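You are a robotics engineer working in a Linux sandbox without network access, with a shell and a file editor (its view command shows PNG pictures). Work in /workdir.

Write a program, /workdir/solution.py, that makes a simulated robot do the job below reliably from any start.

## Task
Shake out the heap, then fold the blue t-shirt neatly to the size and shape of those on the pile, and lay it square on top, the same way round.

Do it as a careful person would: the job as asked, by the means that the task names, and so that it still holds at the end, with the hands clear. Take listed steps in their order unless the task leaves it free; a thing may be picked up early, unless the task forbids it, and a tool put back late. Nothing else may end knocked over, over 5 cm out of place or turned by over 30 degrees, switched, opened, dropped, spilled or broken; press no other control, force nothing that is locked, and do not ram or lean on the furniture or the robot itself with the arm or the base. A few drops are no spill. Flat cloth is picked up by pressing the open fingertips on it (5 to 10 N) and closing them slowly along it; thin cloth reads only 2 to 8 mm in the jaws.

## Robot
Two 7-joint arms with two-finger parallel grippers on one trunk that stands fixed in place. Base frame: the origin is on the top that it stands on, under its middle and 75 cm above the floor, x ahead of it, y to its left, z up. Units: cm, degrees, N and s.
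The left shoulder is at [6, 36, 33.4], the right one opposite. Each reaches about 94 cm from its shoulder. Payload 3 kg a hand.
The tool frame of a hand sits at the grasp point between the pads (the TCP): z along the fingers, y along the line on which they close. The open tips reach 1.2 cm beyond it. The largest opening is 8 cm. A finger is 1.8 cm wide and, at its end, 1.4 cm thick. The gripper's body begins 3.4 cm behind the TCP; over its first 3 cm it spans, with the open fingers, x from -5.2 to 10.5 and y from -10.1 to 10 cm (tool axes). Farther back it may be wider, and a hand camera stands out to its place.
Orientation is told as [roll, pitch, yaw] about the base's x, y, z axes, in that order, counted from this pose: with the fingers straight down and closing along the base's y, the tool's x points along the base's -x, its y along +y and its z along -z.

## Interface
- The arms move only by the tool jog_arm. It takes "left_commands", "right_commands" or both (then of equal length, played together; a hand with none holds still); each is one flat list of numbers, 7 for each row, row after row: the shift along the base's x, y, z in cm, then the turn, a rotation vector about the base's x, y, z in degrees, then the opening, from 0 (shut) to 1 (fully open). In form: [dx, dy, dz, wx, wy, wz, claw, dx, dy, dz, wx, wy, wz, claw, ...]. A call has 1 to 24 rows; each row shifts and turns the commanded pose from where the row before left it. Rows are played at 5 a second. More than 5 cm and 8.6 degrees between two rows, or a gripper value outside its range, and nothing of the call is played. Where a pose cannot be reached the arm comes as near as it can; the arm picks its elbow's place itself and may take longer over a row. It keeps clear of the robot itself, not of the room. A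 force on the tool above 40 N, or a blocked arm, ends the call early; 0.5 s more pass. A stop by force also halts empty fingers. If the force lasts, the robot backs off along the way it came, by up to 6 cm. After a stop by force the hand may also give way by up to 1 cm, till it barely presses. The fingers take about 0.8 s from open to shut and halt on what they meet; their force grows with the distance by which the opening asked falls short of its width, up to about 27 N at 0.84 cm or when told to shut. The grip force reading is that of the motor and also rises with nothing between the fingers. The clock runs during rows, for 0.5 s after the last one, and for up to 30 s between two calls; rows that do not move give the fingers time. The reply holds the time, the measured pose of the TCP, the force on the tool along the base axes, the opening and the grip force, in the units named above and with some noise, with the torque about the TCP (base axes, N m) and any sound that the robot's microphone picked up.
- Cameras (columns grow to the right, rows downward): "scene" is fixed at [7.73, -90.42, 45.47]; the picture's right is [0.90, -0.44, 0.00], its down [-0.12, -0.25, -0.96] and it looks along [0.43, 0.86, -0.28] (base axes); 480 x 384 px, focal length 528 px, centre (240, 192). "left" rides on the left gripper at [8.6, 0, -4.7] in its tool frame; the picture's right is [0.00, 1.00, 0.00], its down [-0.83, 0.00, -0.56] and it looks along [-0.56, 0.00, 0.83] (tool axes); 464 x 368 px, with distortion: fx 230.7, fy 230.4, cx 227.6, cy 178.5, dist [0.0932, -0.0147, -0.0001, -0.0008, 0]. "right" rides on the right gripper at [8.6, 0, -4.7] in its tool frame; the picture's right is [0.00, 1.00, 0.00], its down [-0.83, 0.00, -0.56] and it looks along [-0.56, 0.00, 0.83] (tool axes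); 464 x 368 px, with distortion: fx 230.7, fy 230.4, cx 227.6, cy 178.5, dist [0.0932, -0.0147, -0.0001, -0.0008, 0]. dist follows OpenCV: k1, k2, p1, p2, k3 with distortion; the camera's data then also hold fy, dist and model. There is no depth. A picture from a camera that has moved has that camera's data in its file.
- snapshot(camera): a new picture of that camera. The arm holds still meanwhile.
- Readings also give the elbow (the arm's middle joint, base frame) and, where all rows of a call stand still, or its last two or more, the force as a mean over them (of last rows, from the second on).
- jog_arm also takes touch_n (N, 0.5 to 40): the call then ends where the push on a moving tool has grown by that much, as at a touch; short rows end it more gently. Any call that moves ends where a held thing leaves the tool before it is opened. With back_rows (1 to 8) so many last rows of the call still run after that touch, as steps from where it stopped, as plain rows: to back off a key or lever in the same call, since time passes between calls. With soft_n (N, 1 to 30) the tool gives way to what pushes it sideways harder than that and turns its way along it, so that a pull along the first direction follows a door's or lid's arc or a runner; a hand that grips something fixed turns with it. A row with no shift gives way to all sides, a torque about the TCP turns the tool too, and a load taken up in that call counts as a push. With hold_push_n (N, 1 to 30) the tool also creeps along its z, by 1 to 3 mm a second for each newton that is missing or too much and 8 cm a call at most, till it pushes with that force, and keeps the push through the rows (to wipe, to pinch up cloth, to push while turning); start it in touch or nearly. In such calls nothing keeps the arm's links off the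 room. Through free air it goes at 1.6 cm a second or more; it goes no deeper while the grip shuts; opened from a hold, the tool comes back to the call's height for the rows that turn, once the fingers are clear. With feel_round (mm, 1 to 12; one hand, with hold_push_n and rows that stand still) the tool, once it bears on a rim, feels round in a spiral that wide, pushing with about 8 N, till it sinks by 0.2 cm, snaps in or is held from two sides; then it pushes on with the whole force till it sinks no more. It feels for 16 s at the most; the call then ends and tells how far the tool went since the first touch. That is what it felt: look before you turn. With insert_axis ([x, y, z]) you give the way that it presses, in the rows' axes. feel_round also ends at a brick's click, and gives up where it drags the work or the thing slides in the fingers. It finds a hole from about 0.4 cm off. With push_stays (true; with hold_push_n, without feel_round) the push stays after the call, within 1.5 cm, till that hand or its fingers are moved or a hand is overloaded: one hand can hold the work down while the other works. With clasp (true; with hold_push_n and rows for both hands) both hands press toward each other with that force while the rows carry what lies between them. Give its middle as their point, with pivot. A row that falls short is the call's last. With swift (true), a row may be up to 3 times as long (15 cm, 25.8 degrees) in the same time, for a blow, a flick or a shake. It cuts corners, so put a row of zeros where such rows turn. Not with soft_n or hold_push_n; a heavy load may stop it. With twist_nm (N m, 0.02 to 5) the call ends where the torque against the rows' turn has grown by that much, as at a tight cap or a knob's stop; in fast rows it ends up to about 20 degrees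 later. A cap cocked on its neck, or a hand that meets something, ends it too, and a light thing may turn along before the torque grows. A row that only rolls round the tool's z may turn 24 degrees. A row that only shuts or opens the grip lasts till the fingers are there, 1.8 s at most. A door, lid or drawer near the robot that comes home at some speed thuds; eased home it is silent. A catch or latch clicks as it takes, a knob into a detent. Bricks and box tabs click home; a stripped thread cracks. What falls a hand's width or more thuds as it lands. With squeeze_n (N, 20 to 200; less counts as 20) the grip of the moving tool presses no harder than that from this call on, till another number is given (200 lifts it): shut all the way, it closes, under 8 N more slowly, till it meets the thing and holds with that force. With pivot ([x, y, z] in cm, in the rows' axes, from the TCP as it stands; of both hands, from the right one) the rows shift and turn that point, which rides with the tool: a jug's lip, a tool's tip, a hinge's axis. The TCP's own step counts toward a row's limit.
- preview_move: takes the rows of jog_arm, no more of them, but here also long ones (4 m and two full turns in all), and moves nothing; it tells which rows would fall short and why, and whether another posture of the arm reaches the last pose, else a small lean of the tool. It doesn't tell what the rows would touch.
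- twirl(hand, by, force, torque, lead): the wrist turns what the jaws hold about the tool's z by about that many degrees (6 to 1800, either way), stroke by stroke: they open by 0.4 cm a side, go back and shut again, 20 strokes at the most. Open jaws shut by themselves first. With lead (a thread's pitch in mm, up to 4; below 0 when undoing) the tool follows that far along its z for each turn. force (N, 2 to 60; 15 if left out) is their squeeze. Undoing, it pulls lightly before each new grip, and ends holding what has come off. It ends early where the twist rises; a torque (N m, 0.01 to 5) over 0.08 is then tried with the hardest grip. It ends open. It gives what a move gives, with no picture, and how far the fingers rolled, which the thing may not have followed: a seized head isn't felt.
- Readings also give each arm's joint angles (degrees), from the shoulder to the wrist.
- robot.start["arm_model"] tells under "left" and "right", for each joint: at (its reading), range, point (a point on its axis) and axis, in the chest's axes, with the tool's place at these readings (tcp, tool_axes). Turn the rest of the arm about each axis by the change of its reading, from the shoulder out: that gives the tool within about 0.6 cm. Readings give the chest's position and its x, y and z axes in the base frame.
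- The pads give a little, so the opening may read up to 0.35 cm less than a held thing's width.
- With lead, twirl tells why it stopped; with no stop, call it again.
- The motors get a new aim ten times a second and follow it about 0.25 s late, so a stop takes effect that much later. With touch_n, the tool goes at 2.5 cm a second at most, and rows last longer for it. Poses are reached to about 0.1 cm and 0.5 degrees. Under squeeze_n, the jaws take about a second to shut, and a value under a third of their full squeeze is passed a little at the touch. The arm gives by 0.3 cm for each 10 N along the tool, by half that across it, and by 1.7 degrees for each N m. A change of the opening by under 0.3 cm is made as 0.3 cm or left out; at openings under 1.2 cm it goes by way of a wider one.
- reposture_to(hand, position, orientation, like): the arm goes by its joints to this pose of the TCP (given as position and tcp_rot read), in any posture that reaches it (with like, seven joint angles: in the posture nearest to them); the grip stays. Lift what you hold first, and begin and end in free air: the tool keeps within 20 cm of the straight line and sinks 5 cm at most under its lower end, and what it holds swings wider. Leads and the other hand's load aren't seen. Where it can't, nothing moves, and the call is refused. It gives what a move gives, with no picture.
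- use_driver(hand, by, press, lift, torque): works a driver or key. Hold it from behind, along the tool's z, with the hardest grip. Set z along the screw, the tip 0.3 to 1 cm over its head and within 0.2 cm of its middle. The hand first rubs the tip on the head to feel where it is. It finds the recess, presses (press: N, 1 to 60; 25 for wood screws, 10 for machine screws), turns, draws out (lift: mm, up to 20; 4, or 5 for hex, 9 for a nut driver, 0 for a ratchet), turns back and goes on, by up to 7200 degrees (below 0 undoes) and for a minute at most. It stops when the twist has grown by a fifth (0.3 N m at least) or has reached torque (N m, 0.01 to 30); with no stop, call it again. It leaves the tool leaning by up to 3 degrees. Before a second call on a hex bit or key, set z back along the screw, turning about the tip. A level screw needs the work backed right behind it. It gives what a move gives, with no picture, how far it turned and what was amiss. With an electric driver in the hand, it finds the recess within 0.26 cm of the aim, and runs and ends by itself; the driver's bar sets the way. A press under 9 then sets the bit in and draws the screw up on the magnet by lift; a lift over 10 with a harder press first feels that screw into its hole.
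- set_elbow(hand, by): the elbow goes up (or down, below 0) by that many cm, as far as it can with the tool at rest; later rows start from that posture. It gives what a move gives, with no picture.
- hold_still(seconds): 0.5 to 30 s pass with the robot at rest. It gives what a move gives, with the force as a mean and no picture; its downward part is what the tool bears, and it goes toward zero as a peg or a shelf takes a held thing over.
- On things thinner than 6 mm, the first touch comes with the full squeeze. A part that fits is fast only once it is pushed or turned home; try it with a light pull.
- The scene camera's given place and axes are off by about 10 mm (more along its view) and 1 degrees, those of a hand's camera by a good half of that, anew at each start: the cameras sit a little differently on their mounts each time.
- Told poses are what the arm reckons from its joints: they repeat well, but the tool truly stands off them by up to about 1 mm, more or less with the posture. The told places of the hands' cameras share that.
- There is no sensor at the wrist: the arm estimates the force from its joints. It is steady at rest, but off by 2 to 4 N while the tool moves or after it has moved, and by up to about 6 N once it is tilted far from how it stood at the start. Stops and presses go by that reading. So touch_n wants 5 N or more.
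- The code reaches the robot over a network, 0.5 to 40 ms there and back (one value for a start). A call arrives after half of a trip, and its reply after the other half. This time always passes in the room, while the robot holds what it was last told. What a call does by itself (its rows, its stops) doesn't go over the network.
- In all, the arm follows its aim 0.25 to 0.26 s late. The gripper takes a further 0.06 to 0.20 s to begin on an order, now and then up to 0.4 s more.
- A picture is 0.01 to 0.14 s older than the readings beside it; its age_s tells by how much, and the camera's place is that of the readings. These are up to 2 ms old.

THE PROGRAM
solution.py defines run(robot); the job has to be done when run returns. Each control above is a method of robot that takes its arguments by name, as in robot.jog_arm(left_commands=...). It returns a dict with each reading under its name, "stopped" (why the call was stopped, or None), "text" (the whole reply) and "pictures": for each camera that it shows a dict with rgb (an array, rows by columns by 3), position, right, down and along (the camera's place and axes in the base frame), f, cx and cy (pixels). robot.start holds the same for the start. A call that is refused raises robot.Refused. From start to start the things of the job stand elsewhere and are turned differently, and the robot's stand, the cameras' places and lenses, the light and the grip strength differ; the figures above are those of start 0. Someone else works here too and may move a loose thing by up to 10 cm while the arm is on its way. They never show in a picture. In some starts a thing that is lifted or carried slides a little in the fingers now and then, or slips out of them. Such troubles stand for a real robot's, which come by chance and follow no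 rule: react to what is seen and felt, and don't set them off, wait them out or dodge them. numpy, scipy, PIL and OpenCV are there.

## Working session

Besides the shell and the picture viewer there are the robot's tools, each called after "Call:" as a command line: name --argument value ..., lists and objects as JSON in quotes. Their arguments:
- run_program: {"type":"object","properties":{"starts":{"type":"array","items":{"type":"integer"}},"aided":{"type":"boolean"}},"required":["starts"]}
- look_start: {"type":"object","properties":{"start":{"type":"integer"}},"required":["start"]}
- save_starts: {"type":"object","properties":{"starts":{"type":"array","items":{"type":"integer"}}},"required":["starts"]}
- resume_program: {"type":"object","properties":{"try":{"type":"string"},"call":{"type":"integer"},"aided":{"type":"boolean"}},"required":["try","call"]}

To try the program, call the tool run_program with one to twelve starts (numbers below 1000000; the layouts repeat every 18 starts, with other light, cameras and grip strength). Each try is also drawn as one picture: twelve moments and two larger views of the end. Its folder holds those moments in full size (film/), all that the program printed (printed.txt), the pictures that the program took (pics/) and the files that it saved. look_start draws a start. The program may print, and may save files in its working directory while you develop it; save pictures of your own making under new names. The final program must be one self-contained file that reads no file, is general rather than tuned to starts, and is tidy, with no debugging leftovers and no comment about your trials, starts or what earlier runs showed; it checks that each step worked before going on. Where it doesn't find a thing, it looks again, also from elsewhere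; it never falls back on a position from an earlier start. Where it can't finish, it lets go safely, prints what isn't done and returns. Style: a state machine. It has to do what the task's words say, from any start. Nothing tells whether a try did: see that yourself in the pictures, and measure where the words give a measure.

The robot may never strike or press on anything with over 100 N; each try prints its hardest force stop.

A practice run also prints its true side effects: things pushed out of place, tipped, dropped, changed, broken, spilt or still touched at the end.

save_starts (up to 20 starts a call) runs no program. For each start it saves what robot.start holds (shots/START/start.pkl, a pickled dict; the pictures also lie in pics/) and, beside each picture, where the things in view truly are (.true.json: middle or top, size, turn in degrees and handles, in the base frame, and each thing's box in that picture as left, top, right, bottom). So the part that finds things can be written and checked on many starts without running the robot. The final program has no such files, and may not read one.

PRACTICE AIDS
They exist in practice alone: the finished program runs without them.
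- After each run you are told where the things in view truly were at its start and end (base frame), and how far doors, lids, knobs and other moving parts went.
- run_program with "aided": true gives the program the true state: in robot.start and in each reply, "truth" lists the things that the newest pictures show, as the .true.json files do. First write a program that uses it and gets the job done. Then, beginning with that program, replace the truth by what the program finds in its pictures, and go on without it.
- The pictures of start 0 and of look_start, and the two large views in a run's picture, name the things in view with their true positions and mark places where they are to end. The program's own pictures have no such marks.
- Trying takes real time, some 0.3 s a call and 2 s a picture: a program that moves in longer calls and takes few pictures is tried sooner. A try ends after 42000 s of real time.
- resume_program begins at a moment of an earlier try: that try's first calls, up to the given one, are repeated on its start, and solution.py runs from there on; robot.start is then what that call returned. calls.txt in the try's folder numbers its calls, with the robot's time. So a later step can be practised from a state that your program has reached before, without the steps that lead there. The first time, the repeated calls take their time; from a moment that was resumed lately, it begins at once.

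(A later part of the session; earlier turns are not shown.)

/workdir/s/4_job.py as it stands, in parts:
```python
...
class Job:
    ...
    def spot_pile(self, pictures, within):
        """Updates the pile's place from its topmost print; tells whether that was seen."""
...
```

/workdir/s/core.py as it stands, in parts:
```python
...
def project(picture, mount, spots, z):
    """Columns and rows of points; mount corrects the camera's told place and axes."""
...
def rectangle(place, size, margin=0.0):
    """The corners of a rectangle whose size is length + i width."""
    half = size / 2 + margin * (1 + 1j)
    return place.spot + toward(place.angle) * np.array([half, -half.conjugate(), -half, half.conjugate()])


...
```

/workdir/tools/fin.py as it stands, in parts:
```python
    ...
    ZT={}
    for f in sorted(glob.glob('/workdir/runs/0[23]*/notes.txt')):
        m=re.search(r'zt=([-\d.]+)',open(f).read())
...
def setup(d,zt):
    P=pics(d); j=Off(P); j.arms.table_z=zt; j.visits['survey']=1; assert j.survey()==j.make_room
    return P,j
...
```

```bash
cd /workdir; cp solution.py s/final_043.txt; cmp solution.py runs/043_start216/solution.py && echo same; echo "216:-0.6,217:-0.1,218:-0.4,219:-0.3,220:-0.9,221:-0.3,222:0,223:0,224:-0.7,225:-0.8,226:-0.4,227:-0.8" > /tmp/z43; cd /tmp; (timeout 500 python3 /workdir/tools/over.py 043 $(cat z43) > o43.txt 2>&1 &); sleep 3; timeout 500 python3 /workdir/tools/fin.py 043 $(cat z43); sleep 3; cat o43.txt
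```

```text
same
216 inspections 3 size (37.1, 28.6) shirt (37.0, 27.4) stray 0.8 ledge 0.3 flaw 0.53 height 3.1 vs home [(1.2, 0.6), 2.5] collar (-18.5, 0.9)
217 inspections 2 size (36.6, 28.0) shirt (35.2, 26.2) stray 0.9 ledge 0.6 flaw 0.93 height 2.4 vs home [(0.5, 0.3), 1.5] collar (-17.6, -0.3)
218 inspections 2 size (37.4, 28.6) shirt (37.9, 27.5) stray 1.0 ledge 0.6 flaw 1.13 height 2.7 vs home [(-0.2, -0.3), 2.9] collar (-19.0, 1.3)
219 inspections 2 size (37.6, 29.2) shirt (38.2, 28.6) stray 1.0 ledge 0.6 flaw 0.66 height 3.1 vs home [(0.5, -0.5), -1.7] collar (-19.1, -0.4)
220 inspections 2 size (37.2, 28.3) shirt (36.4, 28.4) stray 1.2 ledge 0.9 flaw 0.78 height 3.5 vs home [(0.8, -0.7), -0.0] collar (-18.2, 0.2)
221 inspections 2 size (37.2, 28.6) shirt (36.7, 28.2) stray 1.2 ledge 0.6 flaw 0.81 height 3.8 vs home [(-0.1, -0.4), 4.5] collar (-18.4, -0.8)
222 inspections 2 size (37.3, 28.9) shirt (38.8, 28.2) stray 0.8 ledge 0.3 flaw 0.94 height 3.3 vs home [(2.2, -0.9), 1.0] collar (-19.4, 0.1)
223 inspections 2 size (37.3, 29.0) shirt (38.2, 28.0) stray 1.0 ledge 0.3 flaw 0.67 height 2.8 vs home [(1.5, -0.2), 1.3] collar (-19.1, -0.4)
224 inspections 2 size (37.1, 28.4) shirt (36.1, 27.3) stray 1.4 ledge 0.9 flaw 0.91 height 3.2 vs home [(1.4, 0.2), -0.5] collar (-18.1, 0.9)
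225 inspections 2 size (37.4, 28.8) shirt (37.9, 28.1) stray 1.2 ledge 0.3 flaw 0.82 height 3.0 vs home [(1.7, -1.0), -2.7] collar (-19.0, 0.0)
226 inspections 3 size (37.1, 28.7) shirt (37.6, 27.3) stray 0.9 ledge 0.3 flaw 0.72 height 3.5 vs home [(-0.9, 1.9), -0.3] collar (-18.8, -0.3)
227 inspections 2 size (37.4, 28.9) shirt (37.9, 28.0) stray 0.9 ledge 0.3 flaw 0.57 height 3.2 vs home [(-0.4, -1.6), -2.2] collar (-19.0, 0.3)
043 216 near   0.4 far  -0.1 farmid  -0.3 left  -0.3 right  -0.0 | emblem  -1.3   0.4 turn   0.9 | packet 36.7 27.2
043 217 near  -1.1 far  -0.4 farmid  -0.4 left  -0.7 right  -0.4 | emblem   0.3  -0.6 turn  -0.1 | packet 34.6 26.4
043 218 near  -0.0 far   1.7 farmid   1.7 left   0.4 right   0.1 | emblem   0.1   0.8 turn  -2.3 | packet 37.3 27.6
043 219 near   0.7 far   0.4 farmid   0.4 left   0.5 right   0.9 | emblem  -0.3   1.1 turn  -0.4 | packet 37.3 28.4
043 220 near  -0.1 far  -0.7 farmid  -0.8 left   0.4 right   0.5 | emblem   0.1  -0.2 turn   2.2 | packet 36.4 27.8
043 221 near  -0.1 far   0.0 farmid   0.0 left   0.3 right   1.2 | emblem  -0.0   0.3 turn  -1.4 | packet 36.1 27.5
043 222 near   1.5 far   0.3 farmid   0.1 left  -0.1 right   0.9 | emblem  -1.6  -1.0 turn   3.1 | packet 37.9 28.1
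043 223 near   0.5 far   0.8 farmid   0.8 left   0.5 right   0.3 | emblem  -0.4   0.4 turn  -0.0 | packet 37.3 27.9
043 224 near   0.0 far  -0.6 farmid  -0.6 left   1.1 right   0.0 | emblem  -1.2   0.9 turn  -1.8 | packet 36.1 27.1
043 225 near   0.4 far   0.3 farmid   0.1 left   0.6 right   0.9 | emblem  -0.6   0.2 turn   0.9 | packet 37.0 28.3
043 226 near   0.6 far   0.4 farmid   0.2 left  -0.1 right  -0.2 | emblem  -0.4  -0.3 turn   1.1 | packet 37.3 27.1
043 227 near   0.3 far   0.4 farmid   0.4 left  -0.1 right   0.1 | emblem  -0.1   0.3 turn  -2.0 | packet 37.0 27.2
mean [0.27, 0.21, 0.14, 0.19, 0.36, -0.47, 0.18, 0.01, 36.8, 27.54]
sd [0.59, 0.63, 0.64, 0.47, 0.49, 0.58, 0.61, 1.62, 0.83, 0.56]
```

View /workdir/view/a.png

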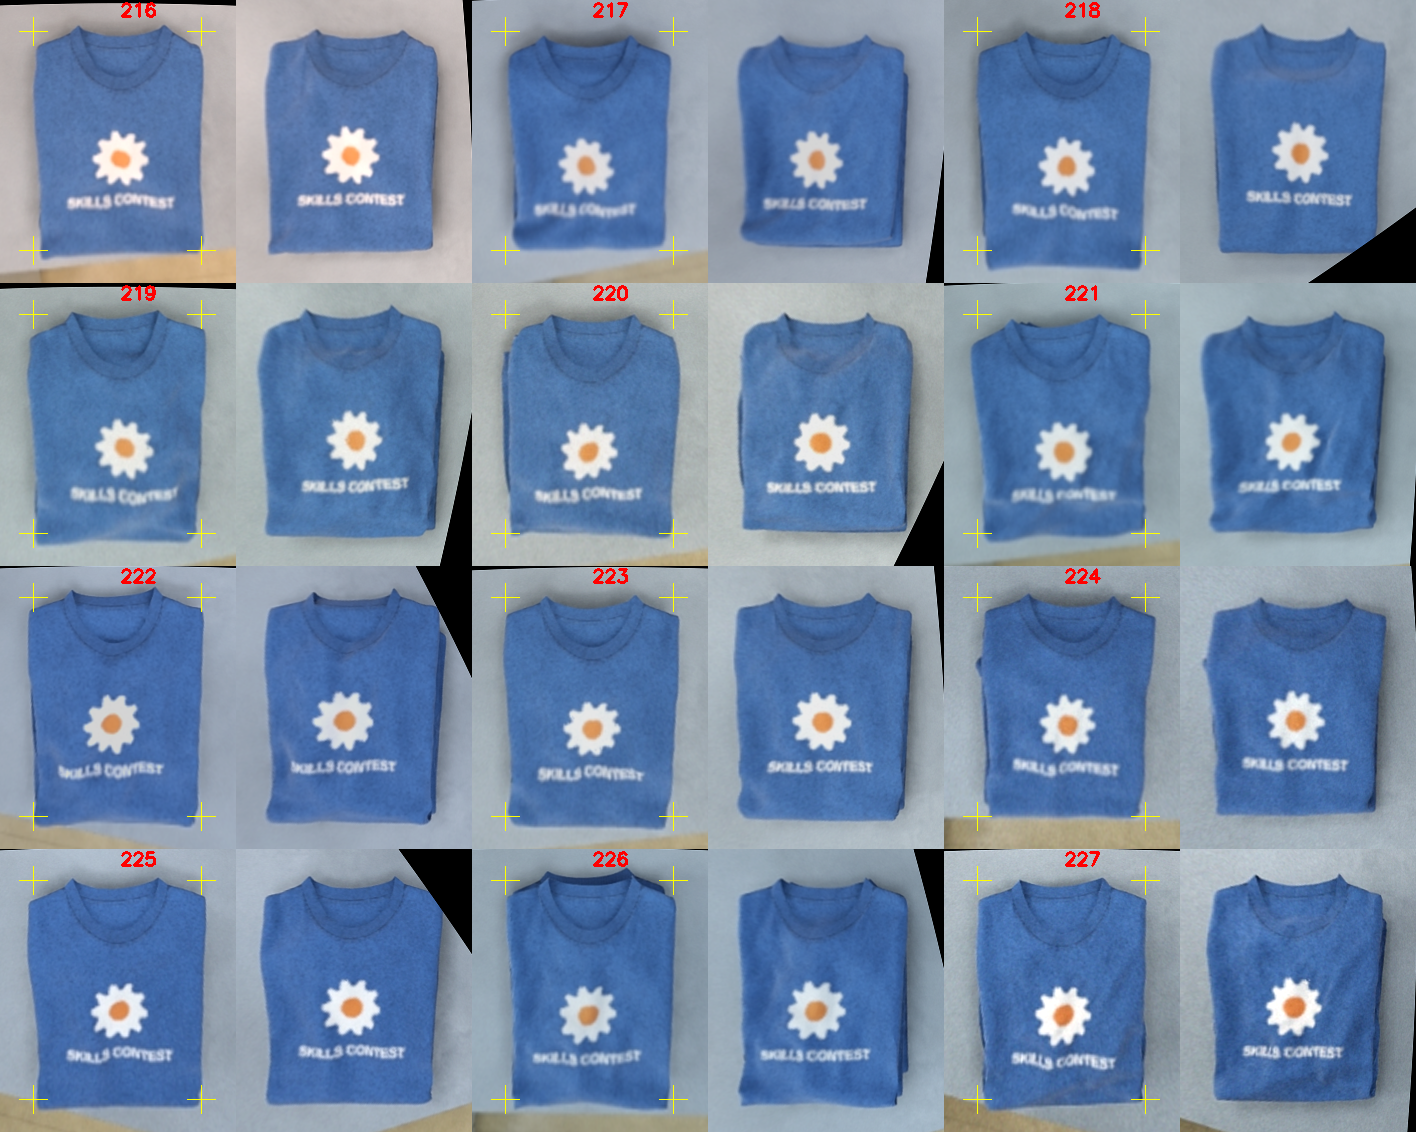

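View /workdir/runs/043_start222/film.png

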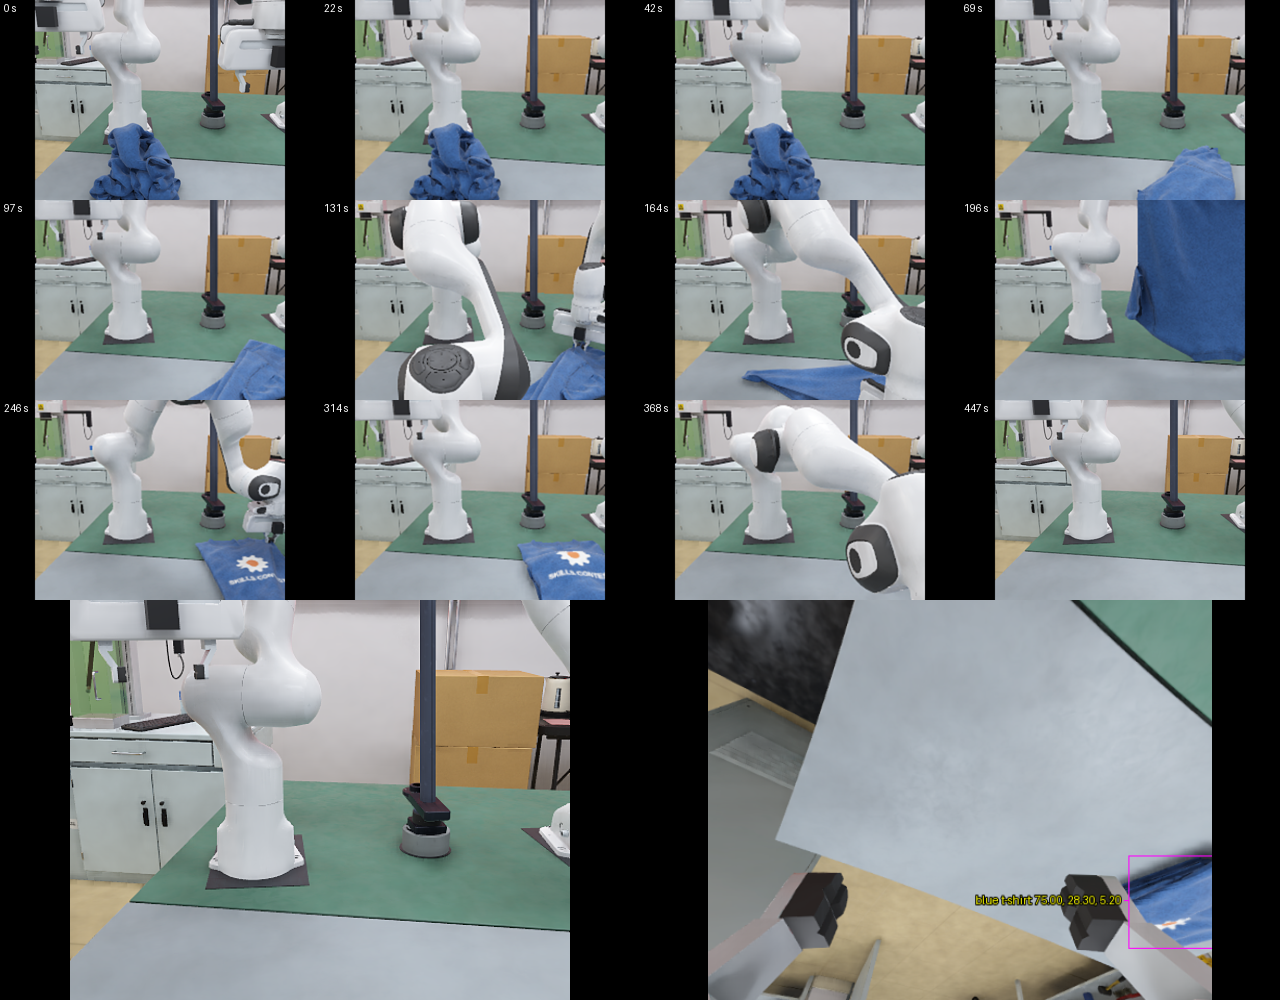

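```bash
cd /workdir; head -5 runs/043_start223/calls.txt | cut -c1-300; grep -n -i -E "force|stop" runs/043_start223/calls.txt runs/041_start198/calls.txt runs/041_start215/calls.txt | cut -c1-330 | head -30; ls runs/043_start222/film
```

```text
1 1.1 s jog_arm
2 2.1 s hold_still
3 2.1 s snapshot
4 3.1 s jog_arm
5 4.1 s hold_still
00_0s.png
01_22s.png
02_42s.png
03_69s.png
04_97s.png
05_131s.png
06_164s.png
07_196s.png
08_246s.png
09_314s.png
10_368s.png
11_447s.png
```

```bash
cd /workdir; cat > tools/crop.py <<'E'
"""crop.py RUN start:zt,... : last four pictures, cropped round the pile, enlarged"""
import sys; sys.path.insert(0,'/workdir/tools')
from fin import *
rows=[]
for a in sys.argv[2].split(','):
    st,zt=a.split(':'); zt=float(zt); P,j=setup(f'{sys.argv[1]}_start{st}',zt)
    j.pile_height=6.5; j.spot_pile(P[-4:-2],25); ims=[]
    for p in P[-3:]:
        c=rectangle(j.pile,j.size,4); u,v=project(p,j.camera.mount,c,zt+3); cx,cy=u.mean(),v.mean(); r=max(np.ptp(u),np.ptp(v))/2
        M=np.array([[250/r,0,250-cx*250/r],[0,250/r,250-cy*250/r]]); im=cv2.warpAffine(p['rgb'][...,::-1],M,(500,500),flags=cv2.INTER_CUBIC)
        ims.append(np.clip(im*1.3,0,255).astype(np.uint8))
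    rows.append(np.hstack(ims))
cv2.imwrite('/workdir/view/a.png',np.vstack(rows))
E
cd /tmp; python3 /workdir/tools/crop.py 043 222:0,217:-0.1,218:-0.4; grep -n -B1 -A0 "" /workdir/runs/043_start223/calls.txt | awk '{print $1,$2,$4}' | sed 's/^[0-9]*://' | head -0
```

```text
(no output)
```

View /workdir/view/a.png

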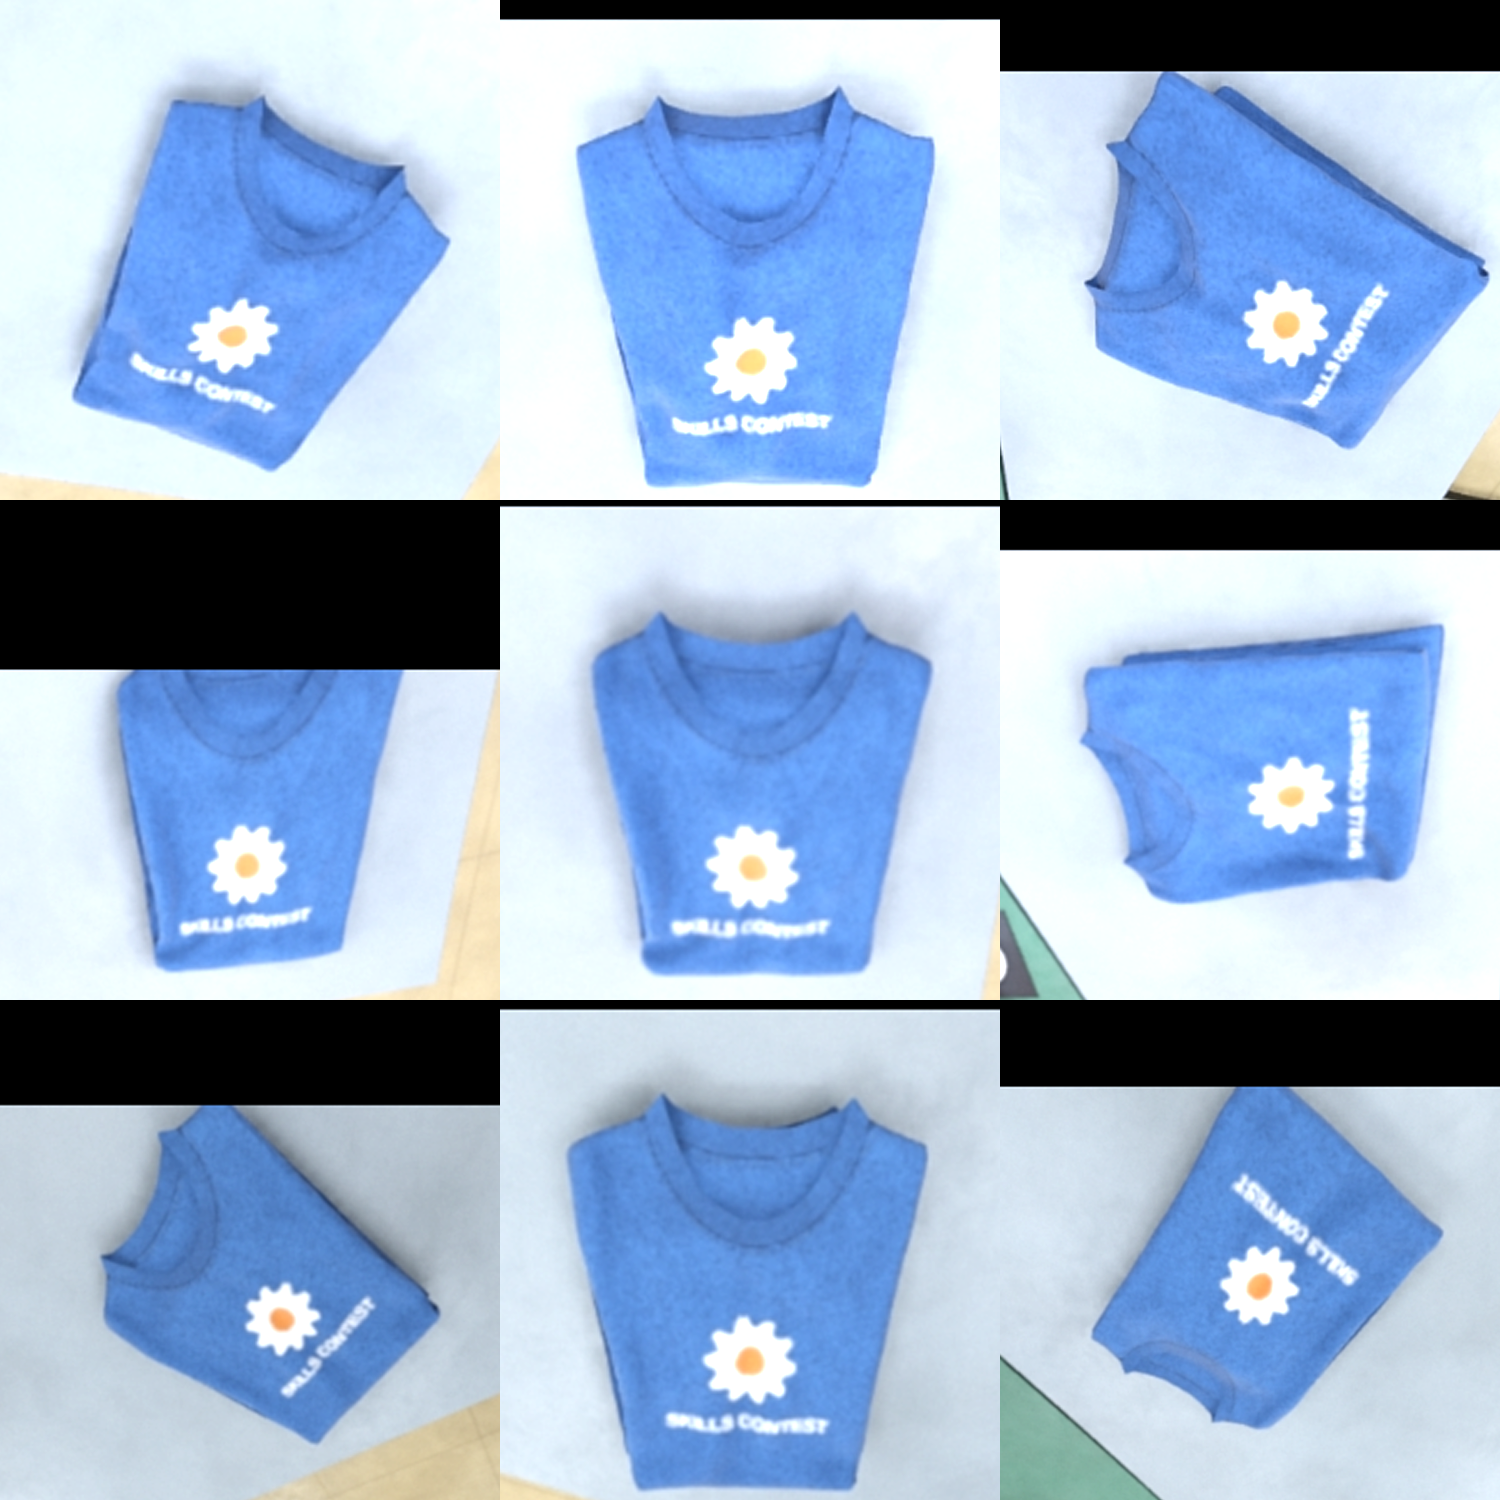

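```bash
cd /workdir; cat > tools/calls.py <<'E'
import sys
L=[l.split() for l in open(f'/workdir/runs/{sys.argv[1]}/calls.txt')]
t0=0; line=[]
for n,t,_,name,*r in L:
    t=float(t)
    if name=='snapshot':
        if len(line)>1: print(n,t,' '.join(line))
        line=[]
    elif name!='hold_still': line.append('%s%.1f'%(name[0] if name!='jog_arm' else '',t-t0)+(' '.join(r)))
    t0=t
E
python3 tools/calls.py 043_start223; echo; python3 tools/calls.py 041_start198; echo; python3 tools/calls.py 041_start215
```

```text
18 18.1 1.9 1.3 2.5 2.7
40 50.8 1.7 r1.9 1.7 3.8 3.4 4.7 1.7 2.1
51 76.7 2.6 1.7 8.2 4.0 2.0 4.5
62 98.4 2.0 1.9 8.3 1.1 2.4 2.3
73 124.7 2.6 2.5 7.5 3.4 2.0 5.3
85 147.9 2.0 1.8 3.8 3.2 5.0 1.9 2.3
97 174.8 2.0 1.7 8.1 3.6 5.0 1.5 2.1
109 205.2 3.0 1.7 3.9 4.9 4.8 5.9 2.5
125 235.3 2.5 2.5 8.5 2.8 0.7 0.7 0.7 0.7 4.3 1.7 1.9
145 268.7 2.0 1.8 8.3 3.0 0.7 0.7 1.2 0.8 0.7 0.7 0.7 4.3 1.5 2.0 r2.0
164 294.1 2.2 1.7 1.8 1.4 2.6 0.7 0.7 0.7 0.7 0.7 0.8 4.4 1.9 2.1
181 319.3 2.2 1.8 3.7 2.9 0.7 0.7 0.7 0.7 0.7 4.3 2.0 1.9
193 346.6 2.5 2.5 7.7 3.1 5.1 1.3 2.2
205 373.4 2.0 2.3 1.9 7.7 4.4 2.5 3.1
219 400.1 1.7 r3.5 1.6 1.7 3.6 3.9 2.4 2.7 r1.9
230 424.9 2.4 1.7 7.5 4.9 2.5 2.8
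248 447.3 2.8 1.0 2.5 1.3 3.3 1.7 2.1
260 463.4 1.8 1.0 2.5 1.4 3.2 0.9 2.2
279 495.7 1.6 1.7 4.1 5.1 2.3 2.8 5.2 2.4
291 512.4 2.9 1.7 2.6 1.3 1.5 0.9 2.3
304 530.1 2.7 r2.7 1.1 2.5 1.3 1.2 0.9 2.4
316 545.1 2.6 1.1 2.5 1.1 0.9 1.0 2.4
328 562.1 2.6 0.9 2.6 1.3 2.5 0.9 3.1
340 580.1 1.9 1.1 2.5 1.1 3.1 1.7 2.9

18 20.2 2.0 2.1 2.9 2.0
39 55.5 1.9 r1.9 1.8 7.7 4.7 2.2 4.2
51 78.8 1.7 1.7 4.4 3.2 4.8 1.7 1.9
62 103.4 2.5 1.8 8.1 3.6 1.8 3.7
74 129.9 2.4 2.5 5.0 3.9 4.7 1.6 2.6
86 158.0 2.7 1.7 7.8 3.5 4.7 1.6 2.2
103 190.3 2.5 1.8 8.5 3.5 1.5 0.8 0.7 0.8 0.7 4.3 2.0 2.1
119 219.0 1.9 1.7 4.1 1.4 2.6 0.7 0.8 0.7 7.5 1.9 2.2
131 246.4 1.7 1.7 8.2 3.4 4.7 1.7 2.7
147 277.9 2.9 1.8 8.5 3.1 0.9 0.8 0.7 0.7 4.3 2.3 2.1
162 312.7 1.7 1.7 12.4 3.3 0.8 0.7 0.7 5.9 1.7 2.8
177 342.8 2.9 1.8 7.9 3.1 0.8 0.7 0.8 5.1 1.7 2.0
199 379.4 1.8 1.7 8.0 2.4 0.7 0.8 0.7 0.9 0.8 0.7 0.7 1.2 2.2 2.4 4.8 1.5 2.0
215 409.1 2.0 1.7 8.2 2.8 0.9 0.7 0.7 0.8 4.3 1.8 2.0
230 439.2 1.9 1.7 8.3 2.8 0.9 0.8 0.8 5.1 1.9 2.7
243 469.2 2.4 r2.0 1.8 8.1 3.7 4.7 1.5 2.6
255 501.1 2.0 1.7 8.1 3.6 4.8 6.1 2.4
274 538.3 2.0 2.1 8.2 3.6 0.9 0.7 0.7 0.8 1.1 1.4 2.9 4.9 2.0 2.7
291 568.8 2.2 2.5 8.0 2.8 0.8 0.7 0.7 0.8 0.7 4.3 1.8 2.0
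307 600.0 2.0 1.7 8.0 2.6 0.7 1.4 0.8 0.7 5.3 2.3 2.6
320 627.1 3.2 r5.2 1.7 7.9 1.1 0.9 1.8 2.2
337 662.1 2.3 1.7 8.0 2.7 0.7 0.9 0.7 0.8 5.3 1.6 2.8 r4.4
350 692.2 2.3 r2.7 1.7 8.4 3.4 4.8 1.5 2.2
367 725.0 2.8 2.8 8.1 3.7 0.7 0.8 0.7 0.7 0.8 4.5 1.9 2.2
385 758.1 2.1 2.5 7.9 2.6 0.8 0.7 0.7 0.8 0.7 4.5 1.9 1.9 r2.1
397 784.3 1.7 1.7 7.9 2.4 5.1 1.5 2.8
408 810.4 3.2 1.8 7.9 5.0 2.0 2.4
421 847.0 2.7 r4.8 1.7 12.5 4.0 2.3 2.7 r2.8
432 871.9 1.8 1.8 7.9 5.0 3.2 2.0
450 892.7 2.4 1.0 2.5 1.1 2.2 0.9 2.9
462 907.4 2.0 0.9 2.6 1.3 1.1 1.0 1.9
474 923.8 1.8 1.0 2.5 1.1 2.8 0.9 3.0
493 956.0 1.7 1.8 3.9 5.1 1.7 2.1 5.3 2.4
505 974.3 3.1 1.0 2.6 1.1 2.3 0.9 2.8
518 994.4 3.6 r3.2 0.9 2.6 1.1 1.6 0.9 3.1
530 1014.6 3.2 1.3 3.3 1.4 3.7 0.9 2.6
542 1033.0 2.7 1.9 2.5 1.2 2.5 0.9 2.8

18 19.0 2.0 1.5 3.3 2.2
40 56.0 1.7 r2.1 1.7 8.5 3.3 4.7 1.7 2.1
52 78.6 2.0 1.7 4.0 3.3 4.7 1.5 2.4
72 112.5 1.9 1.8 7.9 3.8 1.5 0.7 0.8 0.7 0.7 0.7 0.8 0.7 4.3 2.5 2.1
90 145.3 2.8 2.5 7.7 2.9 0.7 0.7 0.7 0.8 0.7 0.7 5.3 1.5 2.8
103 175.8 3.2 2.5 7.8 3.3 0.7 5.3 1.7 2.1
121 206.8 1.8 1.7 8.0 2.3 0.7 0.7 0.8 0.7 0.7 0.7 5.5 1.7 2.7
135 236.1 2.6 1.7 8.0 3.0 0.8 0.7 5.1 1.5 2.8
146 260.8 2.4 1.7 7.8 3.9 2.5 2.5
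159 291.7 2.9 r4.9 1.7 7.4 3.9 1.7 2.7 r2.7
170 318.1 2.4 2.5 8.1 4.9 2.9 2.5
180 329.5 1.7 r3.2
186 338.3 2.6 1.3 2.1 1.8
198 352.9 2.4 1.1 2.5 1.2 1.1 0.9 2.3
210 369.0 2.8 1.9 2.5 1.5 1.1 0.9 2.2
222 385.4 2.2 0.9 2.6 1.2 3.2 0.9 2.3
242 420.2 2.6 1.7 4.1 1.8 5.2 1.7 2.2 5.3 2.4
255 439.1 3.3 r1.8 1.3 2.5 1.2 1.1 1.0 3.0
265 451.1 2.1 1.0 2.6 1.0 2.3
277 467.0 2.0 1.1 2.6 1.3 1.7 0.9 2.4
289 483.3 2.6 1.1 2.6 1.3 2.5 0.9 2.2
299 493.9 2.0 r1.9
```

```bash
cd /tmp; cat /workdir/tools/fseq.py; python3 /workdir/tools/fseq.py 043 216:-0.6; python3 /workdir/tools/why.py 043 216:-0.6,226:-0.4,217:-0.1,224:-0.7,218:-0.4
```

```text
"""fseq.py RUN start:zt,... : overviews of a final-build run"""
import sys; sys.path.insert(0,'/workdir/tools')
from fin import *
ims=[];labs=[]; res=0.6
for a in sys.argv[2].split(','):
    st,zt=a.split(':'); P,j=setup(f'{sys.argv[1]}_start{st}',float(zt))
    for p,q in zip(P[7:],P[8:]):
        if p['along'][0]<0.25 and p['position'][2]>55 and abs(p['position'][1]-3)<0.5 and abs(q['position'][1]-3)<0.5 and q['along'][0]>0.4:
            ims.append(ortho([p,q],j.camera.mount,float(zt)+0.6,(5,100,-50,45),res)[0]); labs.append(f"{st}#{q['n']}")
mont(ims,'/workdir/view/a.png',10,1,labs)
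216 149 strip len 67.9 w [28.1, 25.7, 23.3] stray [0.5, 0.4] neck (15.7, 2.1) fold_bottom
216 161    packet [[(36.5, 1.5), -1.2], (36.4, 27.5), 0.7] ledge 0.9 flaw 0.72
216 740 strip len 64.9 w [27.6, 25.0, 22.9] stray [0.8, 0.9] neck (16.9, -1.5) fold_bottom
216 751    packet [[(37.1, -1.7), 5.3], (37.0, 28.5), 1.9] ledge 0.6 flaw 1.24
216 1122 strip len 68.5 w [27.3, 25.3, 23.3] stray [0.4, 0.5] neck (13.5, 0.6) fold_bottom
216 1133    packet [[(33.9, 0.6), 0.3], (36.7, 27.2), 0.9] ledge 0.9 flaw 0.72
226 259 strip len 67.3 w [27.8, 25.8, 24.0] stray [0.3, 0.4] neck (13.8, 0.2) fold_bottom
226 271    packet [[(34.3, 0.8), -5.1], (35.8, 28.5), 2.1] ledge 1.5 flaw 1.40
226 396 strip len 68.8 w [27.1, 24.7, 22.3] stray [0.5, 0.4] neck (14.2, 0.1) fold_bottom
226 407    packet [[(35.2, -0.4), 2.8], (36.7, 28.1), 1.3] ledge 0.9 flaw 0.88
226 557    packet [[(34.7, 5.4), -50.3], (23.5, 19.1), 3.3] ledge 1.5 flaw 16.78
226 686 strip len 69.1 w [27.6, 25.0, 22.4] stray [0.3, 0.4] neck (12.5, 0.2) fold_bottom
226 697    packet [[(33.7, 0.8), 1.4], (37.3, 27.1), 0.7] ledge 0.3 flaw 0.66
217 222 strip len 67.9 w [25.4, 23.7, 22.0] stray [0.6, 0.7] neck (14.0, -0.4) fold_bottom
217 234    packet [[(34.3, -0.4), 4.9], (34.9, 26.4), 1.2] ledge 0.6 flaw 0.95
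224 172 strip len 68.5 w [26.6, 24.7, 22.8] stray [0.4, 0.5] neck (14.0, 1.1) fold_bottom
224 184    packet [[(34.7, 0.8), -0.7], (36.7, 27.2), 1.7] ledge 0.6 flaw 1.15
224 395 strip len 64.9 w [27.1, 23.9, 21.1] stray [0.4, 0.3] neck (16.0, -0.4) fold_bottom
224 407    packet [[(36.7, -0.1), 0.5], (36.1, 27.1), 1.5] ledge 0.9 flaw 0.98
218 288 strip len 69.1 w [27.1, 24.6, 22.0] stray [0.6, 0.6] neck (13.3, -2.6) fold_bottom
218 300    packet [[(34.4, -2.3), 2.5], (37.6, 27.6), 1.6] ledge 0.3 flaw 1.04
```

```bash
cd /workdir; grep -H -B1 -A1 "STOP" runs/0[23]*/notes.txt | grep -B1 -A1 -i "STOP.*force" | sed 's/runs\///; s/\/notes.txt//' | cut -c1-400 | tail -60
```

```text
--
034_start154-  #14 jog n=4 dt=1.4 t=12 re=1 l[69.7,7.3,2.9][0,0,0] F=[1,0,0] o=8.00 q=[31,51,-8,88,8,41,20]
034_start154:  #15 jog n=20T dt=3.6 t=16 re=2 l[69.7,7.2,0.2][0,0,0] F=[1,0,1] o=8.00 q=[30,54,-7,87,9,39,20] STOP stopped in row 16 (left hand): the force on the tool changed by as much as was asked; the commanded pose now l
034_start154-  #16 jog n=7S dt=2.0 t=18 re=1 l[69.2,52.8,34.1][0,0,-66] F=[1,0,-1] o=8.00 q=[-7,19,-9,93,4,69,-83] r[39.0,-45.0,40.0][0,0,20] F=[0,-1,-1] o=8.00 q=[-12,-40,-2,145,-2,74,-34]
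--
034_start157-  #14 jog n=4 dt=1.3 t=12 re=1 l[73.7,18.6,2.6][0,0,0] F=[-1,-2,1] o=8.00 q=[20,51,-7,88,8,41,10]
034_start157:  #15 jog n=20T dt=2.9 t=15 re=2 l[73.7,18.7,0.7][0,0,0] F=[-1,-1,3] o=8.00 q=[20,53,-6,87,8,40,10] STOP stopped in row 12 (left hand): the force on the tool changed by as much as was asked; the commanded pose now l
034_start157-  #16 jog n=7S dt=2.0 t=17 re=1 l[66.4,66.5,34.1][0,-1,-54] F=[2,-1,0] o=8.00 q=[-19,23,-10,86,5,71,-83] r[39.0,-44.9,40.0][0,0,20] F=[0,-1,0] o=8.00 q=[0,-40,-12,145,-8,75,-28]
--
035_start149-  #256 jog n=2 dt=0.9 t=451 re=2 l[78.7,-1.1,13.6][0,64,86] F=[-1,-2,-1] o=8.00 q=[-5,71,41,61,33,52,74]
035_start149:  #257 jog n=8T dt=3.6 t=455 re=30 l[78.6,-1.1,7.1][0,64,85] F=[-4,-3,3] o=8.00 q=[-2,79,39,53,32,53,71] STOP stopped in row 8 (left hand): the force on the tool changed by as much as was asked; the commanded pose now li
035_start149-VIEW palm
--
039_start163-  #14 jog n=4 dt=2.0 t=13 re=1 l[70.6,23.3,2.6][0,0,0] F=[2,2,0] o=8.00 q=[21,46,-10,100,14,36,3]
039_start163:  #15 jog n=20T dt=3.3 t=16 re=2 l[70.6,23.2,0.3][0,0,0] F=[1,1,2] o=8.00 q=[21,48,-10,99,14,34,2] STOP stopped in row 14 (left hand): the force on the tool changed by as much as was asked; the commanded pose now l
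039_start163-  #16 jog n=7S dt=1.9 t=18 re=1 l[52.9,69.8,33.9][0,0,-45] F=[2,0,-1] o=8.00 q=[-10,5,-26,111,3,64,-83] r[39.0,-45.0,39.9][0,0,20] F=[0,0,1] o=8.00 q=[-6,-40,-8,145,-5,75,-30]
--
039_start164-  #14 jog n=4 dt=1.3 t=13 re=1 l[59.5,-2.8,2.9][0,0,0] F=[0,0,1] o=7.99 q=[35,45,2,99,-2,36,37]
039_start164:  #15 jog n=20T dt=3.0 t=16 re=2 l[59.5,-2.9,0.9][0,0,0] F=[-1,1,1] o=7.99 q=[35,48,1,98,-2,34,37] STOP stopped in row 13 (left hand): the force on the tool changed by as much as was asked; the commanded pose now l
039_start164-  #16 jog n=7S dt=2.7 t=19 re=2 l[60.6,42.3,33.9][0,0,-74] F=[0,1,-1] o=7.99 q=[0,0,-6,117,0,63,-81] r[39.0,-45.0,40.0][0,0,20] F=[1,1,0] o=7.99 q=[-2,-40,-11,145,-7,75,-28]
--
039_start165-  #14 jog n=4 dt=1.3 t=12 re=1 l[73.4,18.1,2.6][0,0,0] F=[0,-1,0] o=7.99 q=[21,51,-7,89,9,40,10]
039_start165:  #15 jog n=20T dt=2.8 t=14 re=2 l[73.4,18.1,0.8][0,0,0] F=[0,-1,2] o=7.99 q=[21,53,-7,88,9,39,10] STOP stopped in row 12 (left hand): the force on the tool changed by as much as was asked; the commanded pose now l
039_start165-  #16 jog n=7S dt=2.1 t=17 re=1 l[51.2,58.8,34.0][0,0,-55] F=[1,-1,1] o=7.99 q=[-5,-8,-21,126,-3,61,-80] r[39.0,-45.0,40.0][0,0,20] F=[-2,1,0] o=7.99 q=[-2,-40,-10,145,-7,75,-29]
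--
039_start166-  #14 jog n=4 dt=1.4 t=12 re=1 l[73.0,15.8,2.9][0,0,0] F=[1,0,0] o=8.01 q=[25,51,-9,88,11,42,11]
039_start166:  #15 jog n=20T dt=3.6 t=16 re=2 l[73.0,15.7,0.3][0,0,0] F=[0,0,0] o=8.01 q=[24,54,-9,87,11,40,11] STOP stopped in row 15 (left hand): the force on the tool changed by as much as was asked; the commanded pose now l
039_start166-  #16 jog n=7S dt=2.0 t=18 re=1 l[57.0,59.4,34.0][0,0,-56] F=[-1,0,0] o=8.01 q=[-5,2,-20,115,1,63,-82] r[39.0,-45.0,40.0][0,0,20] F=[-2,-1,1] o=8.01 q=[-7,-40,-7,145,-5,75,-31]
--
039_start167-  #14 jog n=4 dt=1.3 t=13 re=1 l[72.9,15.7,2.7][-1,0,0] F=[2,-2,1] o=8.00 q=[25,51,-10,88,13,41,9]
039_start167:  #15 jog n=20T dt=2.9 t=16 re=2 l[72.9,15.7,0.8][0,0,0] F=[1,-1,0] o=8.00 q=[25,54,-10,87,13,40,10] STOP stopped in row 12 (left hand): the force on the tool changed by as much as was asked; the commanded pose now l
039_start167-  #16 jog n=7S dt=1.9 t=18 re=1 l[64.5,64.2,34.1][0,0,-55] F=[1,0,-1] o=8.00 q=[-9,19,-19,93,7,69,-85] r[39.0,-45.0,40.0][0,0,20] F=[1,0,0] o=8.00 q=[-1,-41,-12,145,-8,75,-28]
--
039_start168-  #14 jog n=4 dt=1.3 t=13 re=1 l[55.0,-2.0,2.8][0,0,0] F=[-1,0,-1] o=7.99 q=[37,40,1,110,-1,30,39]
039_start168:  #15 jog n=20T dt=2.7 t=16 re=2 l[55.0,-2.0,1.1][0,0,0] F=[-2,1,2] o=7.99 q=[37,42,1,109,-1,29,39] STOP stopped in row 11 (left hand): the force on the tool changed by as much as was asked; the commanded pose now l
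039_start168-  #16 jog n=7S dt=2.6 t=19 re=2 l[73.7,34.0,34.0][0,0,-81] F=[0,2,-1] o=7.99 q=[-1,23,3,86,-1,71,-79] r[38.9,-45.0,40.0][0,0,20] F=[-1,1,0] o=7.99 q=[14,-44,-24,145,-16,77,-19]
--
039_start169-  #14 jog n=4 dt=1.5 t=13 re=1 l[73.0,16.0,2.9][0,0,0] F=[0,-2,1] o=8.00 q=[12,51,5,88,-6,41,20]
039_start169:  #15 jog n=20T dt=2.7 t=16 re=2 l[73.0,16.0,1.0][0,0,0] F=[-1,1,0] o=8.00 q=[12,53,5,87,-6,40,20] STOP stopped in row 11 (left hand): the force on the tool changed by as much as was asked; the commanded pose now l
039_start169-  #16 jog n=7S dt=2.0 t=18 re=1 l[61.8,63.7,34.0][0,0,-54] F=[1,1,0] o=8.00 q=[-27,13,1,101,0,66,-81] r[39.0,-44.9,40.0][0,0,20] F=[1,-1,0] o=8.00 q=[-1,-40,-11,145,-8,75,-28]
--
039_start171-  #14 jog n=4 dt=1.3 t=13 re=1 l[54.3,-3.2,2.8][0,0,0] F=[-1,-1,2] o=7.99 q=[40,40,-1,109,2,30,37]
039_start171:  #15 jog n=20T dt=3.3 t=17 re=2 l[54.3,-3.2,0.4][0,0,0] F=[0,-2,4] o=7.99 q=[40,43,-1,108,2,28,37] STOP stopped in row 14 (left hand): the force on the tool changed by as much as was asked; the commanded pose now l
039_start171-  #16 jog n=7S dt=2.9 t=20 re=2 l[81.4,30.4,34.0][2,0,-84] F=[0,0,1] o=7.99 q=[2,41,4,58,-2,80,-78] r[39.0,-45.0,40.0][0,0,20] F=[-1,-1,-1] o=7.99 q=[-15,-40,-1,145,0,75,-35]
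--
039_start172-  #14 jog n=4 dt=2.0 t=14 re=1 l[69.9,7.4,2.9][0,0,0] F=[0,1,0] o=7.99 q=[30,51,-7,88,8,42,19]
039_start172:  #15 jog n=20T dt=3.7 t=18 re=2 l[69.9,7.5,0.3][0,0,0] F=[0,1,0] o=7.99 q=[30,54,-7,86,9,40,19] STOP stopped in row 16 (left hand): the force on the tool changed by as much as was asked; the commanded pose now l
039_start172-  #16 jog n=7S dt=2.6 t=21 re=2 l[70.2,52.3,33.9][0,0,-66] F=[1,0,0] o=7.99 q=[-8,20,-8,90,3,70,-82] r[39.0,-45.0,39.9][0,0,20] F=[1,0,0] o=7.99 q=[-19,-40,3,145,2,74,-38]
--
039_start174-  #14 jog n=4 dt=1.4 t=13 re=1 l[65.8,-0.5,2.8][0,0,0] F=[2,1,-1] o=7.99 q=[37,51,-7,88,8,40,26]
039_start174:  #15 jog n=20T dt=2.6 t=16 re=2 l[65.7,-0.5,1.1][0,0,0] F=[2,0,0] o=7.99 q=[37,53,-7,88,8,40,26] STOP stopped in row 11 (left hand): the force on the tool changed by as much as was asked; the commanded pose now l
039_start174-  #16 jog n=7S dt=2.8 t=19 re=2 l[83.8,42.8,34.0][8,-1,-74] F=[1,0,-1] o=7.99 q=[-4,42,-2,57,1,73,-79] r[39.0,-45.0,40.0][0,0,20] F=[-1,1,1] o=7.99 q=[-21,-40,4,145,3,75,-38]
--
039_start176-  #14 jog n=4 dt=1.3 t=12 re=1 l[73.0,16.0,2.9][0,0,0] F=[1,0,-1] o=8.00 q=[25,51,-10,88,12,41,10]
039_start176:  #15 jog n=20T dt=2.9 t=15 re=2 l[73.0,16.0,1.1][0,0,0] F=[0,1,0] o=8.00 q=[25,53,-10,87,12,40,10] STOP stopped in row 12 (left hand): the force on the tool changed by as much as was asked; the commanded pose now l
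039_start176-  #16 jog n=7S dt=2.0 t=17 re=1 l[63.8,61.4,34.0][0,0,-57] F=[1,1,-1] o=8.00 q=[-9,15,-16,99,5,67,-83] r[39.0,-45.0,40.0][0,0,20] F=[0,0,1] o=8.00 q=[-6,-40,-7,145,-5,75,-30]
--
039_start178-  #14 jog n=4 dt=2.0 t=13 re=1 l[72.8,15.5,2.8][0,0,0] F=[0,0,1] o=8.00 q=[26,52,-10,88,12,42,10]
039_start178:  #15 jog n=20T dt=3.5 t=17 re=2 l[72.8,15.4,0.4][0,0,0] F=[-1,-1,2] o=8.00 q=[25,54,-10,87,12,40,10] STOP stopped in row 15 (left hand): the force on the tool changed by as much as was asked; the commanded pose now l
039_start178-  #16 jog n=7S dt=2.0 t=19 re=1 l[51.4,62.0,34.0][0,0,-51] F=[-1,0,0] o=8.00 q=[-3,-5,-26,123,-2,62,-79] r[39.0,-45.0,40.0][0,0,20] F=[1,0,2] o=8.00 q=[-6,-40,-8,145,-5,75,-30]
```

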